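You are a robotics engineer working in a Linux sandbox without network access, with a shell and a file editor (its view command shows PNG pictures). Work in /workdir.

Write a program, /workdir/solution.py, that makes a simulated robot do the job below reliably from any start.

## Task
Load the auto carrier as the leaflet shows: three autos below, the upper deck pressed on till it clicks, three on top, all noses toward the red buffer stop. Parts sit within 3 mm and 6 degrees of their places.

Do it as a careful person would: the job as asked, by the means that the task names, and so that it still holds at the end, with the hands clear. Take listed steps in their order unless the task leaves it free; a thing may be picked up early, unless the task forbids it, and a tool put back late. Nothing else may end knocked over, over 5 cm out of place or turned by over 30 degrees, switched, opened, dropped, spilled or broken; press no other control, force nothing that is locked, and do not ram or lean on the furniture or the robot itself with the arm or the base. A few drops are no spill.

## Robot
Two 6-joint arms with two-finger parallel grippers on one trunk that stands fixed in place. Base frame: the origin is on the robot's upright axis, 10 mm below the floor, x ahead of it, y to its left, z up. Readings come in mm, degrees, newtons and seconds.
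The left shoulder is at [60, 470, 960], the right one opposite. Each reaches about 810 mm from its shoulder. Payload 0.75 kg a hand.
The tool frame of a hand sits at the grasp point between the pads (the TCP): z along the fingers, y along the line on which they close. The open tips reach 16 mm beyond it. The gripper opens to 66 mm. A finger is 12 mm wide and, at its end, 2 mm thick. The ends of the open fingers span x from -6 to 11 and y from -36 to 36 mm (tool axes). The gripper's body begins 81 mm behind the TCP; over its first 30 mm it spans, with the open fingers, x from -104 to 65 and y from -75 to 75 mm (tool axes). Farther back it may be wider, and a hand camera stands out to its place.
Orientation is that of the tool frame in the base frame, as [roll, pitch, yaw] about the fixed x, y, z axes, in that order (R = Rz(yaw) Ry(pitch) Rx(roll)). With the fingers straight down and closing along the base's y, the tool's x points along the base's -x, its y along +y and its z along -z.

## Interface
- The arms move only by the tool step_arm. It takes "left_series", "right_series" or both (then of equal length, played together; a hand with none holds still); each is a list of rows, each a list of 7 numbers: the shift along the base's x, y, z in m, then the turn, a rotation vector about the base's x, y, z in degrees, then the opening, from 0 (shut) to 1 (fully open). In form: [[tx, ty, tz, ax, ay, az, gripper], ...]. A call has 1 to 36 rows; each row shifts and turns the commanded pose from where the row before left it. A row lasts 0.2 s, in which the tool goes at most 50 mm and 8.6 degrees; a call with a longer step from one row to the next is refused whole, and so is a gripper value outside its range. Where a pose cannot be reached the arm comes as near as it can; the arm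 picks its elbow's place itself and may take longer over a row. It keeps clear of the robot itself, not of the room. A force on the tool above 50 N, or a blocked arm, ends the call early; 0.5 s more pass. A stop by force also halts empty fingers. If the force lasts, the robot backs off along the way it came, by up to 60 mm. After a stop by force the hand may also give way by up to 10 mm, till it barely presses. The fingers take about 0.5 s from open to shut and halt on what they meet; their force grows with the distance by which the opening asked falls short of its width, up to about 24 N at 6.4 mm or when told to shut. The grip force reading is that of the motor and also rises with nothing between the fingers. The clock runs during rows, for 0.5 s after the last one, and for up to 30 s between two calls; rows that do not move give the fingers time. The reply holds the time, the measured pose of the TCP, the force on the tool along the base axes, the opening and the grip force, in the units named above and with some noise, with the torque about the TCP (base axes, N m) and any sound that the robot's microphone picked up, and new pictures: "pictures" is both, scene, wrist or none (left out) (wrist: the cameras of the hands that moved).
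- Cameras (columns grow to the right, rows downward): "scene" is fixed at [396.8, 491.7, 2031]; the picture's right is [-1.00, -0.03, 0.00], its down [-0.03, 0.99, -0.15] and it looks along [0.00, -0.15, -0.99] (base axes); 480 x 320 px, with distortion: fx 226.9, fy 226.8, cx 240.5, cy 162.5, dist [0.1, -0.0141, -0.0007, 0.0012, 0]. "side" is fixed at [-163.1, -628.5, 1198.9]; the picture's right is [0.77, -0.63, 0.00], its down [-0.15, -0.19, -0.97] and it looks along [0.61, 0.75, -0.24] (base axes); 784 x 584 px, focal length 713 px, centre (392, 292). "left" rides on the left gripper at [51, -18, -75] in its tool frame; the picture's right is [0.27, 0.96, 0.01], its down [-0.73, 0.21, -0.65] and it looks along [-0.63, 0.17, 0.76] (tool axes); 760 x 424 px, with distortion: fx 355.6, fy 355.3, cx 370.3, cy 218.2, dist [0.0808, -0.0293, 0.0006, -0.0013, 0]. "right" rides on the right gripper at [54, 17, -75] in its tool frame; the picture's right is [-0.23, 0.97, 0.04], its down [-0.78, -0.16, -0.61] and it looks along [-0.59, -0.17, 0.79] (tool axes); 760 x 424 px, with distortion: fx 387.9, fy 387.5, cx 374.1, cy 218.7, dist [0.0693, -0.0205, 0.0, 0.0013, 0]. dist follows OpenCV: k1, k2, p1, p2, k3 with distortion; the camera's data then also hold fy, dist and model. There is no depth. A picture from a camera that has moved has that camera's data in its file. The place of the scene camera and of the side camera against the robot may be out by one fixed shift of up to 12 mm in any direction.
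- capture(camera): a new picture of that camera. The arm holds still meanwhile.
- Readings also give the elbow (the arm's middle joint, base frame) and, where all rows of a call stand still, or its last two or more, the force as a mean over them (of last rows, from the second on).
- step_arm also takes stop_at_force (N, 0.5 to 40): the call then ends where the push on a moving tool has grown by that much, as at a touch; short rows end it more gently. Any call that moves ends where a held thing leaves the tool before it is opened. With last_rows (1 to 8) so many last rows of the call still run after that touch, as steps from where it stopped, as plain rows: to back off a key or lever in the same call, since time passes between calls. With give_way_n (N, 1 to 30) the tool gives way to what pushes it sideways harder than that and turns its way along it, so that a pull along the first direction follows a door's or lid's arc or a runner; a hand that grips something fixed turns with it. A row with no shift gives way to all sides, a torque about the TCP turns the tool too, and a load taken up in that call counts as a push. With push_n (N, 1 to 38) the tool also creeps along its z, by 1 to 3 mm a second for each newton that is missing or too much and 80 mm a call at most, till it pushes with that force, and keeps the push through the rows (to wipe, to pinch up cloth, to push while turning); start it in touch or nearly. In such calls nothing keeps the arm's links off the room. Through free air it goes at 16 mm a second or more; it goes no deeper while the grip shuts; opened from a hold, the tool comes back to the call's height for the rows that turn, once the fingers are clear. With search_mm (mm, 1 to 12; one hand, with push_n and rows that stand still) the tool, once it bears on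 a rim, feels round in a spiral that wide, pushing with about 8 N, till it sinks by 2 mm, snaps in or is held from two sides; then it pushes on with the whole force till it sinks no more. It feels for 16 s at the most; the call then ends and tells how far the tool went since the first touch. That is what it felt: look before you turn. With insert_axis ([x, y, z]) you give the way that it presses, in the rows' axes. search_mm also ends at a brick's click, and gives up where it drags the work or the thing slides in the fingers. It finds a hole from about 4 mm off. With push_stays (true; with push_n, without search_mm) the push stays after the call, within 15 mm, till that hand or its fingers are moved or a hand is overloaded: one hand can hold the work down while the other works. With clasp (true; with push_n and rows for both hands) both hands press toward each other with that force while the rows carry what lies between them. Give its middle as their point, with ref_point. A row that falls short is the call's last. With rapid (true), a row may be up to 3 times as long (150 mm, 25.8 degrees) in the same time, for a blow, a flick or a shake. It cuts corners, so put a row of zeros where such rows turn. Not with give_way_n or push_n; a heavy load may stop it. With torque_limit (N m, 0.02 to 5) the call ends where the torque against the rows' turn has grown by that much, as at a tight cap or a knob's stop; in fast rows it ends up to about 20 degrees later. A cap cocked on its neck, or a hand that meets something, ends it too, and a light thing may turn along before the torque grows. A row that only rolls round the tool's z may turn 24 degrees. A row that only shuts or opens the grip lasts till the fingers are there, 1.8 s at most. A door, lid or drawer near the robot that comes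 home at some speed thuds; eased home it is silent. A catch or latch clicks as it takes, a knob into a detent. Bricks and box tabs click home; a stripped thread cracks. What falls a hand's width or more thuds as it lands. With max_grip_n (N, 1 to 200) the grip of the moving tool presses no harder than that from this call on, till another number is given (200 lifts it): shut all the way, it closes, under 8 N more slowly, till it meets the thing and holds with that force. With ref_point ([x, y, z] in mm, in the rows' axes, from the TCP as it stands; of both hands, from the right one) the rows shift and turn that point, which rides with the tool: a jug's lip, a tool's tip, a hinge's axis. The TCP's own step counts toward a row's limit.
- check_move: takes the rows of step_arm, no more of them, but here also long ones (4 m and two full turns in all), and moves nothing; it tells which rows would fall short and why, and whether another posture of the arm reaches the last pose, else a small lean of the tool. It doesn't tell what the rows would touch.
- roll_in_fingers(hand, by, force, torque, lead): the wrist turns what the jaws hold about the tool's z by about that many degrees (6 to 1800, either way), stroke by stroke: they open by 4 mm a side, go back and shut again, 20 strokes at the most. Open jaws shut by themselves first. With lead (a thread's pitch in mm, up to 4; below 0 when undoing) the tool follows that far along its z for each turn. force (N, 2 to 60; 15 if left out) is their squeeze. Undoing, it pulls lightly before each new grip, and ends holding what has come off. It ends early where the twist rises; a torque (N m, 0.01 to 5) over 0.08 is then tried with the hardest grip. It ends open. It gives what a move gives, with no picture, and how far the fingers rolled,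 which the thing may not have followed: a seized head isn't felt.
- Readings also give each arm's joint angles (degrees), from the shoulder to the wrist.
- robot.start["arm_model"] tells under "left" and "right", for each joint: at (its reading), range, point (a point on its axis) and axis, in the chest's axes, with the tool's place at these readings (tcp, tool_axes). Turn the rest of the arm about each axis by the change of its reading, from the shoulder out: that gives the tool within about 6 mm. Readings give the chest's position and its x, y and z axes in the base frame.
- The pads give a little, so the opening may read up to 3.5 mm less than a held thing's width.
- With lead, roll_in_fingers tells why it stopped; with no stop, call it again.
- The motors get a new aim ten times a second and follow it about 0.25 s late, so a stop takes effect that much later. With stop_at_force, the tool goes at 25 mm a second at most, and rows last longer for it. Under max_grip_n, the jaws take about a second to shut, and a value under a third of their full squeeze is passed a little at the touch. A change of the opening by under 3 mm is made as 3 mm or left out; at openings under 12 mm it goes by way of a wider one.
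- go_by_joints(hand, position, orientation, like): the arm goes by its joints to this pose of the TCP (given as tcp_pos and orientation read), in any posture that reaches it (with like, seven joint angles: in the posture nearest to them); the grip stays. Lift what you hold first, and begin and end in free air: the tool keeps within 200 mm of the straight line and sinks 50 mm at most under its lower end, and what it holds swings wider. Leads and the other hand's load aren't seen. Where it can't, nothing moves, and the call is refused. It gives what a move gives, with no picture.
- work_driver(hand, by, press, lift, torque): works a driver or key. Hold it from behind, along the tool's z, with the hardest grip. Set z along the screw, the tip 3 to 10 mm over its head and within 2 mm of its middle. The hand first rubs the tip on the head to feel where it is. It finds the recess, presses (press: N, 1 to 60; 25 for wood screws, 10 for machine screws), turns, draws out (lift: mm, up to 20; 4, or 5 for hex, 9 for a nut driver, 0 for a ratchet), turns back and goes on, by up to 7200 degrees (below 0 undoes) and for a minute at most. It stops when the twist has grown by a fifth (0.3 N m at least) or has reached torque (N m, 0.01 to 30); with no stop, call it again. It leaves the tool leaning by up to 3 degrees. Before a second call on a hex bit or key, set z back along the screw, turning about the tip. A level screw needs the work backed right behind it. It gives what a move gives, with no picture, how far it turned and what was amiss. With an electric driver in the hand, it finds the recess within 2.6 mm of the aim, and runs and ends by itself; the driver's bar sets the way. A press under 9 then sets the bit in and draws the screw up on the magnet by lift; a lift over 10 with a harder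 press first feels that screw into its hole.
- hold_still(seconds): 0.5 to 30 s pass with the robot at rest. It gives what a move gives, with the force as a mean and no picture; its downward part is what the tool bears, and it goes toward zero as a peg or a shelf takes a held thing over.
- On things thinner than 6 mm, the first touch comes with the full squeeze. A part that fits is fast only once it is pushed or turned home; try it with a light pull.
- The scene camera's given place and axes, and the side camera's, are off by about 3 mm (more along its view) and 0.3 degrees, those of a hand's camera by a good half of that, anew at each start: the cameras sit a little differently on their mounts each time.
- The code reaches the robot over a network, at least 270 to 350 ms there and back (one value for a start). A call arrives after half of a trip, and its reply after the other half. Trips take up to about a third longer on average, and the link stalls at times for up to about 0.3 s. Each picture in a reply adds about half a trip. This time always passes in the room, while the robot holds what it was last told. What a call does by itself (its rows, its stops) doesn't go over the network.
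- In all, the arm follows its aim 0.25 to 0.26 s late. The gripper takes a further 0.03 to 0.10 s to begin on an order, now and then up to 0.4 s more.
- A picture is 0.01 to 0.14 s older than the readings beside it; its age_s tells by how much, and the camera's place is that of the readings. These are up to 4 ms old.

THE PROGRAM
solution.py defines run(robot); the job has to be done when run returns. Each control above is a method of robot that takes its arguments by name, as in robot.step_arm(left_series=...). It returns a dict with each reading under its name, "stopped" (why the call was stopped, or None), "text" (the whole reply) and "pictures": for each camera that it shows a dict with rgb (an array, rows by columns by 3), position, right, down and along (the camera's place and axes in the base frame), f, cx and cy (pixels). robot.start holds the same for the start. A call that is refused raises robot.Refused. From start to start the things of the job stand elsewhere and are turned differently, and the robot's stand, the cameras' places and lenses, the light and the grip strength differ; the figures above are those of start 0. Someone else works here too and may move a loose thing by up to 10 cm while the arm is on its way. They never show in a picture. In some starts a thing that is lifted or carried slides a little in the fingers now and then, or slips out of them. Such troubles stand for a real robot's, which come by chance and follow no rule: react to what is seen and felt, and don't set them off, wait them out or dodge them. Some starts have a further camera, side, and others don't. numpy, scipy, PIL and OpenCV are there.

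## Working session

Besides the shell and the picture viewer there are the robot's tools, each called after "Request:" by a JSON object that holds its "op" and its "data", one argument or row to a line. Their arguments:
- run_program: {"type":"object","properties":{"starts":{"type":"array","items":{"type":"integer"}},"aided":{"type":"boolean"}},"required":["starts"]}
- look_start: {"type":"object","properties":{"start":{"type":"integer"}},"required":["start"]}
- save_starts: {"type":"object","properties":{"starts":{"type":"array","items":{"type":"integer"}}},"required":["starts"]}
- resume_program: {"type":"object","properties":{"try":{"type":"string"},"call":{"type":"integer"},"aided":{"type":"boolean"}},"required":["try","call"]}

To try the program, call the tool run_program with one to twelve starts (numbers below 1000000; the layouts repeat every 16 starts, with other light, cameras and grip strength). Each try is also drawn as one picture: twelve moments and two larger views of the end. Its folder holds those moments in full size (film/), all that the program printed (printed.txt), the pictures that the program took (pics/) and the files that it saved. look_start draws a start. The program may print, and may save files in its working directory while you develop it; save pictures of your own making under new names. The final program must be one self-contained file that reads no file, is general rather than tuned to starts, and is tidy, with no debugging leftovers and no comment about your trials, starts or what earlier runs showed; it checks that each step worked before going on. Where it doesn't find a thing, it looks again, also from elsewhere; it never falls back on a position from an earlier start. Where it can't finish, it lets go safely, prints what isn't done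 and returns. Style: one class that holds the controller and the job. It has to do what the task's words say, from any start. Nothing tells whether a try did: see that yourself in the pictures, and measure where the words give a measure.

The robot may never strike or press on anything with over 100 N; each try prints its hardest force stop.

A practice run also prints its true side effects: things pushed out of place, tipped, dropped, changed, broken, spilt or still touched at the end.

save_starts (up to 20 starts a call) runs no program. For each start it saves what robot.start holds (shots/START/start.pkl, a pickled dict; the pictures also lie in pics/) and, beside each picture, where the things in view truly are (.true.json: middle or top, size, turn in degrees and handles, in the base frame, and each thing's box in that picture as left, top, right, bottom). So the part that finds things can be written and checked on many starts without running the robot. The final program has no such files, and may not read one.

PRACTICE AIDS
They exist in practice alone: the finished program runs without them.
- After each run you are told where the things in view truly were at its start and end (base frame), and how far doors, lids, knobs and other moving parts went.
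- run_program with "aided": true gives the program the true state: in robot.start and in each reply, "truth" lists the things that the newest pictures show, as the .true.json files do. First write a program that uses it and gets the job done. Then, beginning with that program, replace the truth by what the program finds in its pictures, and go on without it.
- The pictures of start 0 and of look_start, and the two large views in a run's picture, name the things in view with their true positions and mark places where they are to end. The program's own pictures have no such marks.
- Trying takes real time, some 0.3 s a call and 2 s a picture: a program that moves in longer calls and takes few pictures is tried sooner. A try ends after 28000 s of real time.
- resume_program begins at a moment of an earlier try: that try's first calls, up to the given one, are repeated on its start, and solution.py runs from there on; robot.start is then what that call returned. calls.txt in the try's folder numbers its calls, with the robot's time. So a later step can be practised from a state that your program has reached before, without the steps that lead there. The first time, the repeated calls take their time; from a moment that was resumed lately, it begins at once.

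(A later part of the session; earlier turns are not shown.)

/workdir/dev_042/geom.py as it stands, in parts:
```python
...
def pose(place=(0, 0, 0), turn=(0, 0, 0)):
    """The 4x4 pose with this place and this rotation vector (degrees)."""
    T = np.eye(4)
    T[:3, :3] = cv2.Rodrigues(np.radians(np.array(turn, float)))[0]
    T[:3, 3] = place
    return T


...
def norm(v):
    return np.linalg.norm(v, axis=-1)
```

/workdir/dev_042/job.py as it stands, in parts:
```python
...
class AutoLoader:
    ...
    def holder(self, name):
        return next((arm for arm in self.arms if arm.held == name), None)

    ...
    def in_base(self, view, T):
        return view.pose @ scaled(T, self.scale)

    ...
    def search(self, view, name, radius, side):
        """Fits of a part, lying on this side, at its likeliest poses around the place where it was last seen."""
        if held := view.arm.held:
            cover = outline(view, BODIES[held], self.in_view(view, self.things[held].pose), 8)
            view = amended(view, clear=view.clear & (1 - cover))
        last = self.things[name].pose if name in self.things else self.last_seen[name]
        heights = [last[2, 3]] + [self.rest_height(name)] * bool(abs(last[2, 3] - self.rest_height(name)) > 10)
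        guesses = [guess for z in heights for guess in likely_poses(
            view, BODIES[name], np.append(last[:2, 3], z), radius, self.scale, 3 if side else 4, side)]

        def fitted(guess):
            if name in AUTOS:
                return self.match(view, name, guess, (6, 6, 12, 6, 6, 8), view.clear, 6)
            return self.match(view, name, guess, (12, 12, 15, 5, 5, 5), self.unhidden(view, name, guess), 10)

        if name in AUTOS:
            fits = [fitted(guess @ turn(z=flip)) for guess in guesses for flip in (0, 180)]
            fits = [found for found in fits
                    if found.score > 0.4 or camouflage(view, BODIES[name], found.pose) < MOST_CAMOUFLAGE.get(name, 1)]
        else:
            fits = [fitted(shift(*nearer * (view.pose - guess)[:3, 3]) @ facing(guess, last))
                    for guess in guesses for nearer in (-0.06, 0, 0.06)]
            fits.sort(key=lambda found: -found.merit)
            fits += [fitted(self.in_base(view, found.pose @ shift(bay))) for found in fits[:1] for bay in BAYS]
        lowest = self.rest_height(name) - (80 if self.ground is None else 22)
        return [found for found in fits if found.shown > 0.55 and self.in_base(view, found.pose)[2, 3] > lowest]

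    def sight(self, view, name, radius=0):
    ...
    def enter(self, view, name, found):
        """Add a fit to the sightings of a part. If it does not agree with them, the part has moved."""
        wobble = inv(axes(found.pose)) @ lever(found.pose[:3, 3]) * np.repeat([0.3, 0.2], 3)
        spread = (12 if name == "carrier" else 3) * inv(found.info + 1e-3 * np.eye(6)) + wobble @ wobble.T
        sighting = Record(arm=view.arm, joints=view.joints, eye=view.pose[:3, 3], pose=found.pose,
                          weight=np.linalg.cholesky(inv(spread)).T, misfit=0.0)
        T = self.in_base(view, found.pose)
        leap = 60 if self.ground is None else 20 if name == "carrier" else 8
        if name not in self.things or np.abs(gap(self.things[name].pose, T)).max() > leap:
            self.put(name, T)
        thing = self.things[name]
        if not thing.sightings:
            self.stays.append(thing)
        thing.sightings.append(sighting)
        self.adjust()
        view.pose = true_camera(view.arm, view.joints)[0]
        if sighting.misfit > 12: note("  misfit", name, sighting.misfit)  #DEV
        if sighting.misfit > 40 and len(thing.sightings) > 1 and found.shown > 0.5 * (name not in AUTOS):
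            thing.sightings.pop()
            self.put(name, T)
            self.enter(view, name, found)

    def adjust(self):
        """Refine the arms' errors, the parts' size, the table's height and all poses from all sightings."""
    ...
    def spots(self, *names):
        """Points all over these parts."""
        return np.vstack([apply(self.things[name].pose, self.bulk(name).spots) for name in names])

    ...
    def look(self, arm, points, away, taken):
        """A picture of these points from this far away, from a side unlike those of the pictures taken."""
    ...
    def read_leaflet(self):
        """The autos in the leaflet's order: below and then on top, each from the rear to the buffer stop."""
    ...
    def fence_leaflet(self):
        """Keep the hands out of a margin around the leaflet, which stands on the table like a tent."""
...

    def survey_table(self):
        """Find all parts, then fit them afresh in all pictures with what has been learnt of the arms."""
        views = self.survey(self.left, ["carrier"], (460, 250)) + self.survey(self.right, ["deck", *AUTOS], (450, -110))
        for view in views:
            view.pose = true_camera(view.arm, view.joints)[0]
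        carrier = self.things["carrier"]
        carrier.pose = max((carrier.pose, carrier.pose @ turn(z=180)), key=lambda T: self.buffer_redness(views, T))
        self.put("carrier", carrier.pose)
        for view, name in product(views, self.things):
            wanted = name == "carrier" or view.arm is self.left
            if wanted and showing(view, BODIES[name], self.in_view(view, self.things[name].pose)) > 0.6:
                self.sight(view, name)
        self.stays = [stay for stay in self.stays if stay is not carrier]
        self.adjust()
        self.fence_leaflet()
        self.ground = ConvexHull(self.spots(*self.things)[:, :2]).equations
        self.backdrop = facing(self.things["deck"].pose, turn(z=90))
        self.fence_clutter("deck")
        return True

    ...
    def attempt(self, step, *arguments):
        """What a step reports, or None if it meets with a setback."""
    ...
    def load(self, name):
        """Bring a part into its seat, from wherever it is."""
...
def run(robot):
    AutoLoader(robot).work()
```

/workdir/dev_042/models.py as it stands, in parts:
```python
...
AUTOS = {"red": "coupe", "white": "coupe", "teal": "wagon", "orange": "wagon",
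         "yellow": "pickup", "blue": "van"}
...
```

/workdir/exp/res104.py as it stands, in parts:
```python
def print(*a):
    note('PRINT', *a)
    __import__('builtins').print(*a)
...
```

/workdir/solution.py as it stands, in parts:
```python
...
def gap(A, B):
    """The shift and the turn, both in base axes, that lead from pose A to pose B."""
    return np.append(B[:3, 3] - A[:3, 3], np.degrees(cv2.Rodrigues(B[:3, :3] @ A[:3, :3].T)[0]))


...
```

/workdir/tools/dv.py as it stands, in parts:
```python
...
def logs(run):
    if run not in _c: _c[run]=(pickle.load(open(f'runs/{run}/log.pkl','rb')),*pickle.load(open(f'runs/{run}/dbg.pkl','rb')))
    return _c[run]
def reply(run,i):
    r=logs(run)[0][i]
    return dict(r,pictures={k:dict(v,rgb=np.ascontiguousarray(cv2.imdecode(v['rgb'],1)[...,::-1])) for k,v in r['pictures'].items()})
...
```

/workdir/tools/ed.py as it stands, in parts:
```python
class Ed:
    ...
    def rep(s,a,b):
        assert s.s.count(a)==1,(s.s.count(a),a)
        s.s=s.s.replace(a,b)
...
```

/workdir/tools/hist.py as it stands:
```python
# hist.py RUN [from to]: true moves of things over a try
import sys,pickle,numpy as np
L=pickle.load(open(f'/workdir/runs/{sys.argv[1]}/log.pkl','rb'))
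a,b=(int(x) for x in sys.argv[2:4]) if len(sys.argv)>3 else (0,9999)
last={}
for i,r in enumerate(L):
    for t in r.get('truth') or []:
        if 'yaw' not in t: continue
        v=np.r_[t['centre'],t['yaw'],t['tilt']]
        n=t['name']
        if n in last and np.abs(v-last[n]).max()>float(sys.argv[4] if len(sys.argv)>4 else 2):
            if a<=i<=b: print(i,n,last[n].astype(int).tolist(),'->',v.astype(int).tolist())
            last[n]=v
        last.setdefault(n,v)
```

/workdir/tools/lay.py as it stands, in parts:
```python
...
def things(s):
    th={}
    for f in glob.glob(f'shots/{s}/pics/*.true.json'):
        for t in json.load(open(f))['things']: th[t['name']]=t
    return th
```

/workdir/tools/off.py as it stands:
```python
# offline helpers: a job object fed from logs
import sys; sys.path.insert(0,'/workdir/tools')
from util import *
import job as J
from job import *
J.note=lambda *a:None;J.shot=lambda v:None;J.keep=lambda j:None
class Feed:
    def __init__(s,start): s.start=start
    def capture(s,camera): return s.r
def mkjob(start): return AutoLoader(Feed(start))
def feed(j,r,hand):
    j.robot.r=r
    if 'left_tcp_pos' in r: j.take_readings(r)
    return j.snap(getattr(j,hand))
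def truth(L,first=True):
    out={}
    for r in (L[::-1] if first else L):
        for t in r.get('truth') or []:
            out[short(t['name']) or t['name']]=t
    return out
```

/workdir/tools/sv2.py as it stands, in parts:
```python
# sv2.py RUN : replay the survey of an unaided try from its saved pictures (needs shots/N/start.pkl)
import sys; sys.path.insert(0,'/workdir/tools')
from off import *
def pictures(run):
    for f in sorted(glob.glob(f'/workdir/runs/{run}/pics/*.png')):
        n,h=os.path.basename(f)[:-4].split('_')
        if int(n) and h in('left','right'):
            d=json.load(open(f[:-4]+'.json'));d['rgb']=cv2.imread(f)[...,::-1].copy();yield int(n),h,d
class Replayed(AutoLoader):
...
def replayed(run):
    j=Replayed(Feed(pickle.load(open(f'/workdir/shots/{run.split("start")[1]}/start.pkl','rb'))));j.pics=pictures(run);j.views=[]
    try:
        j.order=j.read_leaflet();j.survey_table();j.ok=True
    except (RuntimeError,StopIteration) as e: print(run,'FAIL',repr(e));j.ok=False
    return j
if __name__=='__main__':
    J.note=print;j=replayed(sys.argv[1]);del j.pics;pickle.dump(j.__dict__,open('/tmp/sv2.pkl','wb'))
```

```bash
cd /workdir && for r in 137:140:170 131:118:146; do IFS=: read s a b <<< $r; awk -v a=$a -v b=$b '$1>=a && $1<=b' runs/039_start$s/notes.txt | cut -c1-130; python3 tools/hist.py 039_start$s $a $b 1.5 | grep deck; grep -A3 "pick left" runs/039_start$s/notes.txt | grep "see" | cut -c1-90; done
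```

```text
140 drive left 2 [460.27 320.03 843.43] err [-0.21 -0.88  1.22  0.18 -0.02 -0.14]
140   miss [-0.74  0.39 -0.5  -0.74  0.47 -0.59]
142 drive left 4 [458.44 318.13 876.41] err [-0.13 -0.08  1.05 -0.27 -0.03 -0.2 ]
143 drive left 4 [447.47 333.8  915.62] err [ 1.72 -1.57 -1.06  0.32  0.07  0.2 ]
144   see yellow 2 0.80 0.74 237 [-0.66  0.26 -1.8   0.01  1.    0.27] 
144   see carrier 1 0.30 0.71 121 [-1.45 -0.38  0.36  0.21 -0.06 -0.15] 
144 seated? yellow [-0.35  0.12  0.5  -1.13 -0.44  0.29]
145 drive left 7 [487.96 200.66 912.97] err [-1.11  1.03  1.16 -0.03 -0.11 -0.41]
146   see red 1 0.80 0.73 275 [ 1.33  0.04  0.05  0.84 -0.02 -0.56] 
146   see carrier 1 0.44 0.71 123 [ 1.91 -0.21  0.75  0.39  0.33  0.1 ] 
146 seated? red [-0.19 -0.92 -0.08 -0.24 -0.84 -0.61]
147 drive left 5 [468.08 267.68 913.4 ] err [ 1.03 -0.87 -1.43  0.21  0.05 -0.  ]
148   see teal 2 0.83 0.69 411 [-0.05 -0.75 -1.68 -0.37  0.34  0.42] 
148   see carrier 1 0.45 0.72 157 [-0.17  0.58  0.6   0.13  0.1  -0.11] 
148 seated? teal [ 0.38  0.24 -1.38  0.37  0.07  0.26]
148 seated? yellow [-0.24  0.64  0.46 -1.12 -0.4   0.19]
148 pick right deck 8.40 side 0 roll (12, 0) [84.    1.46 14.72] lean 14.66 46
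149 drive left 11 [ 292.82  298.97 1116.1 ] err [-0.22  1.51 -3.17  0.24  0.18  0.08]
150 drive right 14 [ 588.45 -180.14  870.72] err [ 0.73 -1.57  7.92  0.17 -0.81  0.02]
151   see deck 3 0.73 0.78 271 [ 1.17  2.68 -0.49 -0.04  0.01 -0.44] 
152 drive right 3 [ 589.75 -178.68  847.49] err [ 0.36 -1.33  0.71  0.06 -0.05  0.26]
153   see deck 3 0.77 0.64 278 [ 1.09  1.19 -0.3  -0.01 -0.1  -0.46] 
154 drive right 2 [ 590.39 -178.03  831.4 ] err [ 0.83  0.67  2.18  0.08 -0.23  0.2 ]
155 drive right 1 [ 590.39 -178.03  825.4 ] err [ 0.49  0.62  0.1   0.11 -0.32  0.23]
156 gripped 33.50 33.21 [83.5   1.46 14.69]
157 drive right 11 [398.33 -90.59 864.46] err [ 2.11  1.28  2.71  0.05 -0.26  0.25]
158   hold 1 0.70 0.69 224 [-1.13  1.11  1.38  0.36  0.22 -0.74]
159 drive right 1 [398.58 -91.63 863.45] err [ 1.23  0.62  2.01  0.36 -0.11 -0.04]
159 pick left deck 1.25 side 0 roll (0, 0) [-18.     0.    14.59] lean 20.00 46
160 drive left 19 [401.31  26.93 911.78] err [ 1.27  2.09  2.01 -0.04 -0.21  0.13]
161   see deck 11 0.90 0.73 537 [14.05  1.69 -3.29  0.3  -0.85  0.39] 
162 drive left 3 [414.74  28.47 885.62] err [ 0.05  0.98 -0.05  0.3   0.11 -0.27]
163   see deck 1 0.87 0.66 532 [-0.01 -0.43  0.31 -0.08  0.64  0.05] 
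164 drive left 2 [415.    28.19 869.79] err [ 0.09  0.65  0.07  0.13 -0.21  0.22]
165 drive left 1 [415.    28.19 863.79] err [ 0.3   0.42  0.55  0.15 -0.23  0.27]
166 gripped 32.80 33.27 [-18.46  -0.    15.12]
169 drive right 4 [391.76 -91.09 896.63] err [-0.21 -0.12 -0.12 -0.04 -0.2  -0.23]
170 drive right 20 [ 292.82 -318.97 1056.1 ] err [-1.17  1.4  -2.1  -0.   -0.06 -0.19]
170 seated? red [-0.1  -0.94 -0.01 -0.25 -0.8  -0.58]
170 seated? teal [ 0.4   0.25 -1.39  0.36  0.08  0.26]
170 seated? yellow [-0.34  0.66  0.41 -1.14 -0.39  0.18]
157 upper deck [570, -86, 810, 104, 0] -> [403, 4, 853, 89, 1]
159 upper deck [403, 4, 853, 89, 1] -> [402, 3, 851, 90, 1]
166 upper deck [402, 3, 851, 90, 1] -> [399, 3, 850, 91, 1]
45   see red 4 0.91 0.76 327 [15.33  3.79 -4.7   1.85 -1.11 -1.1 ] 
85   see teal 10 0.81 0.71 378 [15.57  2.73 -2.88  1.58 -1.56 -1.66] 
128   see yellow 4 0.78 0.74 227 [15.02  2.73 -0.05  0.2  -1.31 -0.05] 
161   see deck 11 0.90 0.73 537 [14.05  1.69 -3.29  0.3  -0.85  0.39] 
215   see blue 7 0.77 0.84 160 [12.32  5.79 -9.21  6.06 -1.09 -0.71] 
240   see white 6 0.94 0.83 333 [16.74  1.51 -1.59  0.06 -2.62  0.54] 
263   see orange 6 0.78 0.71 425 [16.12  1.94 -3.54 -0.05 -0.72 -0.34] 
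118 drive left 5 [542.2  210.14 914.7 ] err [-0.24 -0.15  5.13 -0.19 -0.39 -0.17]
119   see yellow 2 0.83 0.75 248 [-1.17 -0.6  -2.05 -1.01  2.1   0.21] 
119   see carrier 1 0.62 0.76 253 [-0.02 -0.2   0.52 -0.18 -0.12  0.04] 
119 seated? yellow [ 0.05 -0.65  0.22 -0.5  -0.4   0.08]
120 drive left 11 [497.35 342.42 912.21] err [ 1.74 -1.51 -1.28  0.04  0.03  0.23]
121   see red 2 0.88 0.74 312 [-0.4  -0.41 -0.39  0.04 -0.98 -0.01] 
121   see carrier 1 0.62 0.79 185 [-0.63  0.27  0.77 -0.39 -0.07 -0.12] 
121 seated? red [ 0.51 -0.3  -0.4   0.93 -0.2  -0.05]
122 drive left 4 [516.05 273.21 912.42] err [-1.44 -1.86  3.75 -0.15 -0.24 -0.33]
123   see teal 2 0.81 0.73 383 [ 0.74  0.58 -2.48  0.12 -0.6   0.26] 
123   see carrier 1 0.63 0.79 196 [ 0.21 -0.41  0.87 -0.25  0.74 -0.05] 
123 seated? teal [ 0.54  0.47 -2.19  0.51 -0.2   0.19]
123 seated? yellow [ 0.23 -0.57  0.26 -0.45 -0.42  0.08]
123 pick right deck 18.32 side 0 roll (20, 0) [84.    2.39 15.36] lean 18.75 47
124 drive left 12 [ 292.82  298.97 1116.1 ] err [ 0.11  0.05 -1.18  0.03  0.14  0.45]
125 drive right 15 [ 642.93 -153.03  872.77] err [-0.07 -0.25  1.58 -0.08  0.12 -0.13]
126   see deck 3 0.88 0.73 250 [ 0.98 -0.54 -0.13  0.23 -0.44  0.03] 
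127 drive right 3 [ 643.57 -153.49  849.47] err [-0.17  0.76 -0.14 -0.02 -0.2   0.38]
128   see deck 3 0.88 0.77 235 [ 0.28 -0.52 -0.31  0.08 -0.33 -0.02] 
129 drive right 2 [ 643.56 -153.78  833.4 ] err [-0.1   0.98  2.28  0.12 -0.06  0.22]
130 drive right 1 [ 643.56 -153.78  827.4 ] err [ 0.1   0.46  1.17  0.02 -0.09  0.32]
131 gripped 34.10 34.06 [83.54  2.03 16.35]
132 drive right 14 [397.23 -91.89 866.49] err [ 0.44 -0.44  1.02  0.14 -0.15 -0.11]
133   hold 1 0.69 0.82 151 [-0.22  0.3   1.48  0.98  0.04 -0.11]
134 drive right 1 [397.6  -92.1  865.12] err [-0.26 -0.15 -0.38  0.13  0.07 -0.14]
134 pick left deck 1.00 side 0 roll (0, 0) [ 0.    0.   14.95] lean 30.00 47
135 drive left 18 [399.99  10.49 909.13] err [-1.18  1.15  3.71 -0.17 -0.24 -0.22]
136   see deck 11 0.91 0.78 661 [-13.1    1.58   0.68   0.18   2.58   0.1 ] 
137 drive left 3 [388.1   11.99 886.82] err [-0.15  0.6   0.05  0.11 -0.04 -0.32]
138   see deck 1 0.91 0.57 552 [-0.17 -0.29 -0.06 -0.04 -0.32 -0.01] 
139 drive left 2 [387.9   11.87 870.79] err [ 1.17  0.68  0.22  0.13 -0.08  0.1 ]
140 drive left 1 [387.9   11.87 864.79] err [ 0.65 -0.01 -0.55  0.23  0.01  0.15]
141 gripped 33.50 34.08 [-0.04 -0.   14.39]
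144 drive right 4 [385.88 -91.95 896.63] err [ 0.69 -0.99  1.71  0.04 -0.07 -0.22]
145 drive right 20 [ 292.82 -318.97 1056.1 ] err [ 0.26  1.16 -0.24  0.17  0.04  0.08]
145 seated? red [ 0.56 -0.37 -0.4   0.98 -0.2  -0.02]
145 seated? teal [ 0.54  0.48 -2.19  0.52 -0.2   0.19]
145 seated? yellow [ 0.2  -0.59  0.26 -0.44 -0.42  0.09]
146 drive left 10 [422.54 271.41 947.13] err [ 0.68 -1.83 -1.11 -0.02  0.11  0.05]
132 upper deck [625, -61, 812, 99, 0] -> [394, 1, 854, 90, 1]
134 upper deck [394, 1, 854, 90, 1] -> [393, 1, 851, 90, 1]
146 upper deck [393, 1, 851, 90, 1] -> [432, 259, 935, 105, 1]
27   see red 10 0.78 0.75 131 [-10.43  -0.76  -0.38   0.53  -0.57   0.07] 
64   see teal 8 0.80 0.62 368 [-11.72  -0.63  -2.26 -11.9    1.35   0.38] 
103   see yellow 4 0.88 0.69 259 [-10.89   1.59  -1.79  -2.43  -0.65  -1.16] 
136   see deck 11 0.91 0.78 661 [-13.1    1.58   0.68   0.18   2.58   0.1 ] 
189   see blue 6 0.79 0.61 177 [-11.05   1.72   1.74  -0.68  -1.16   0.16] 
218   see blue 2 0.83 0.69 166 [-0.05  0.11 -0.23  0.32  1.51 -0.01] 
257   see white 22 0.94 0.82 308 [-11.35   1.11  -2.36  -3.64  -1.66  -0.65] 
296   see orange 8 0.90 0.75 468 [-11.92   0.55  -3.29  -3.02  -0.82  -0.5 ] 
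```

```bash
cd /workdir && nproc && cat > exp/tie.py <<'EOF'
import sys; sys.path.insert(0,'/workdir/tools')
from sv2 import *
import dv
from multiprocessing import Pool
cv2.setNumThreads(1)
def one(run):
    j=Replayed(Feed(dv.reply(run,0) if os.path.exists(f'runs/{run}/log.pkl') else pickle.load(open(f'shots/{run.split("start")[1]}/start.pkl','rb'))))
    j.pics=pictures(run);j.views=[];out=[];S=j.sight
    def sight(v,name,radius=0):
        T0=j.things[name].pose.copy() if name in j.things else None
        T=S(v,name,radius)
        if (v.arm is j.left)!=(name=='carrier'): out.append(f"{name}@{v.n}:"+('x' if T is None else '%.0f'%norm(gap(T0,j.things[name].pose)[:3])))
        return T
    j.sight=sight
    try: j.order=j.read_leaflet();j.survey_table()
    except (RuntimeError,StopIteration) as e: return run,'FAIL',repr(e)
    both=[n for n,t in j.things.items() if len({s.arm.hand for s in t.sightings})>1]
    return run,' '.join(out),'| both:',both
if __name__=='__main__':
    with Pool(4) as p:
        for r in p.imap(one,sys.argv[1:]): print(*r,flush=True)
EOF
OMP_NUM_THREADS=1 OPENBLAS_NUM_THREADS=1 timeout 560 python3 exp/tie.py 042_start153 $(cd runs; ls -d 039_*)
```

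```text
2
042_start153 white@10:x teal@13:x orange@13:x teal@15:x orange@15:x | both: []
039_start126 teal@18:1 white@21:1 teal@21:0 carrier@31:0 carrier@34:0 | both: ['carrier', 'white', 'teal']
039_start127 deck@10:7 red@10:0 teal@10:0 blue@10:0 deck@13:1 red@13:0 teal@13:1 yellow@13:0 blue@13:0 carrier@21:0 | both: ['carrier', 'deck', 'red', 'teal', 'yellow', 'blue']
039_start128 white@11:6 white@14:1 white@17:1 white@20:0 orange@20:1 carrier@24:0 | both: ['carrier', 'white', 'orange']
039_start129 deck@18:2 orange@18:0 | both: ['deck', 'orange']
039_start130 white@10:3 teal@19:1 orange@19:0 blue@19:1 | both: ['white', 'teal', 'orange', 'blue']
039_start131 red@10:x | both: []
039_start132 deck@11:4 white@11:0 teal@11:0 orange@11:1 yellow@11:0 white@21:0 teal@21:0 orange@21:0 yellow@21:0 | both: ['deck', 'white', 'teal', 'orange', 'yellow']
039_start133 teal@10:1 teal@21:1 | both: ['teal']
039_start134  | both: []
039_start135 yellow@10:5 orange@13:0 yellow@16:0 carrier@26:0 | both: ['carrier', 'orange', 'yellow']
039_start136 blue@13:1 white@17:1 blue@17:x teal@20:x | both: ['white', 'blue']
039_start137 white@13:x teal@13:x orange@13:x white@16:x orange@16:x white@19:x teal@19:x orange@19:x | both: []
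```

```bash
cd /workdir && python3 - <<'EOF'
import sys; sys.path.insert(0,'tools')
from ed import Ed
with Ed('dev/job.py') as e:
  e.rep('''        return [found for found in fits if found.shown > 0.55 and self.in_base(view, found.pose)[2, 3] > lowest]
''','''        enough = 0.25 if self.holder(name) else 0.55
        return [found for found in fits if found.shown > enough and self.in_base(view, found.pose)[2, 3] > lowest]
''')
  e.rep('''    def survey_table(self):
''','''    def align_arms(self):
        """Have both cameras sight one and the same part, so that the arms agree on where things are."""
        views = []
        for name in sorted(AUTOS, key=lambda name: -self.things[name].pose[1, 3])[:3]:
            if all(len({seen.arm.hand for seen in thing.sightings}) < 2 for thing in self.things.values()):
                self.sight(self.look(self.left, self.spots(name), 260, views), name, 70)

    def survey_table(self):
''')
  e.rep('''        self.adjust()
        self.fence_leaflet()
''','''        self.adjust()
        self.attempt(self.align_arms)
        self.fence_leaflet()
''')
EOF
diff dev/job.py dev_042/job.py; F=$(ls runs/042_start150/pics/*_{left,right}.png | sort | tail -30 | head -24); echo $F | sed 's#runs/042_start150/pics/##g'; python3 tools/mont.py view/a.png 4 0.45 $F
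```

```text
304,305c304
<         enough = 0.25 if self.holder(name) else 0.55
<         return [found for found in fits if found.shown > enough and self.in_base(view, found.pose)[2, 3] > lowest]
---
>         return [found for found in fits if found.shown > 0.55 and self.in_base(view, found.pose)[2, 3] > lowest]
582,588d580
<     def align_arms(self):
<         """Have both cameras sight one and the same part, so that the arms agree on where things are."""
<         views = []
<         for name in sorted(AUTOS, key=lambda name: -self.things[name].pose[1, 3])[:3]:
<             if all(len({seen.arm.hand for seen in thing.sightings}) < 2 for thing in self.things.values()):
<                 self.sight(self.look(self.left, self.spots(name), 260, views), name, 70)
< 
603d594
<         self.attempt(self.align_arms)
178_right.png 184_right.png 188_left.png 190_left.png 200_left.png 203_left.png 205_left.png 210_left.png 214_left.png 222_left.png 225_left.png 227_left.png 232_left.png 239_left.png 243_left.png 248_left.png 250_left.png 252_left.png 259_left.png 262_left.png 267_left.png 269_left.png 271_left.png 273_left.png
```

```bash
cd /workdir && diff dev_042/job.py dev/job.py; ls; ls runs | tail -30
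```

```text
304c304,305
<         return [found for found in fits if found.shown > 0.55 and self.in_base(view, found.pose)[2, 3] > lowest]
---
>         enough = 0.25 if self.holder(name) else 0.55
>         return [found for found in fits if found.shown > enough and self.in_base(view, found.pose)[2, 3] > lowest]
580a582,588
>     def align_arms(self):
>         """Have both cameras sight one and the same part, so that the arms agree on where things are."""
>         views = []
>         for name in sorted(AUTOS, key=lambda name: -self.things[name].pose[1, 3])[:3]:
>             if all(len({seen.arm.hand for seen in thing.sightings}) < 2 for thing in self.things.values()):
>                 self.sight(self.look(self.left, self.spots(name), 260, views), name, 70)
> 
594a603
>         self.attempt(self.align_arms)
__pycache__
dev
dev_016
dev_018
dev_019
dev_020
dev_021
dev_023
dev_024
dev_027
dev_031
dev_037
dev_039
dev_040
dev_042
exp
pics
runs
shots
solution.py
start0
tools
view
039_start136
039_start137
040_start138
040_start139
040_start140
040_start141
040_start142
040_start143
040_start144
040_start145
040_start146
040_start147
040_start148
040_start149
041_start111
041_start118
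041_start129
041_start140
042_start150
042_start151
042_start152
042_start153
042_start154
042_start155
042_start156
042_start157
042_start158
042_start159
042_start160
042_start161
```

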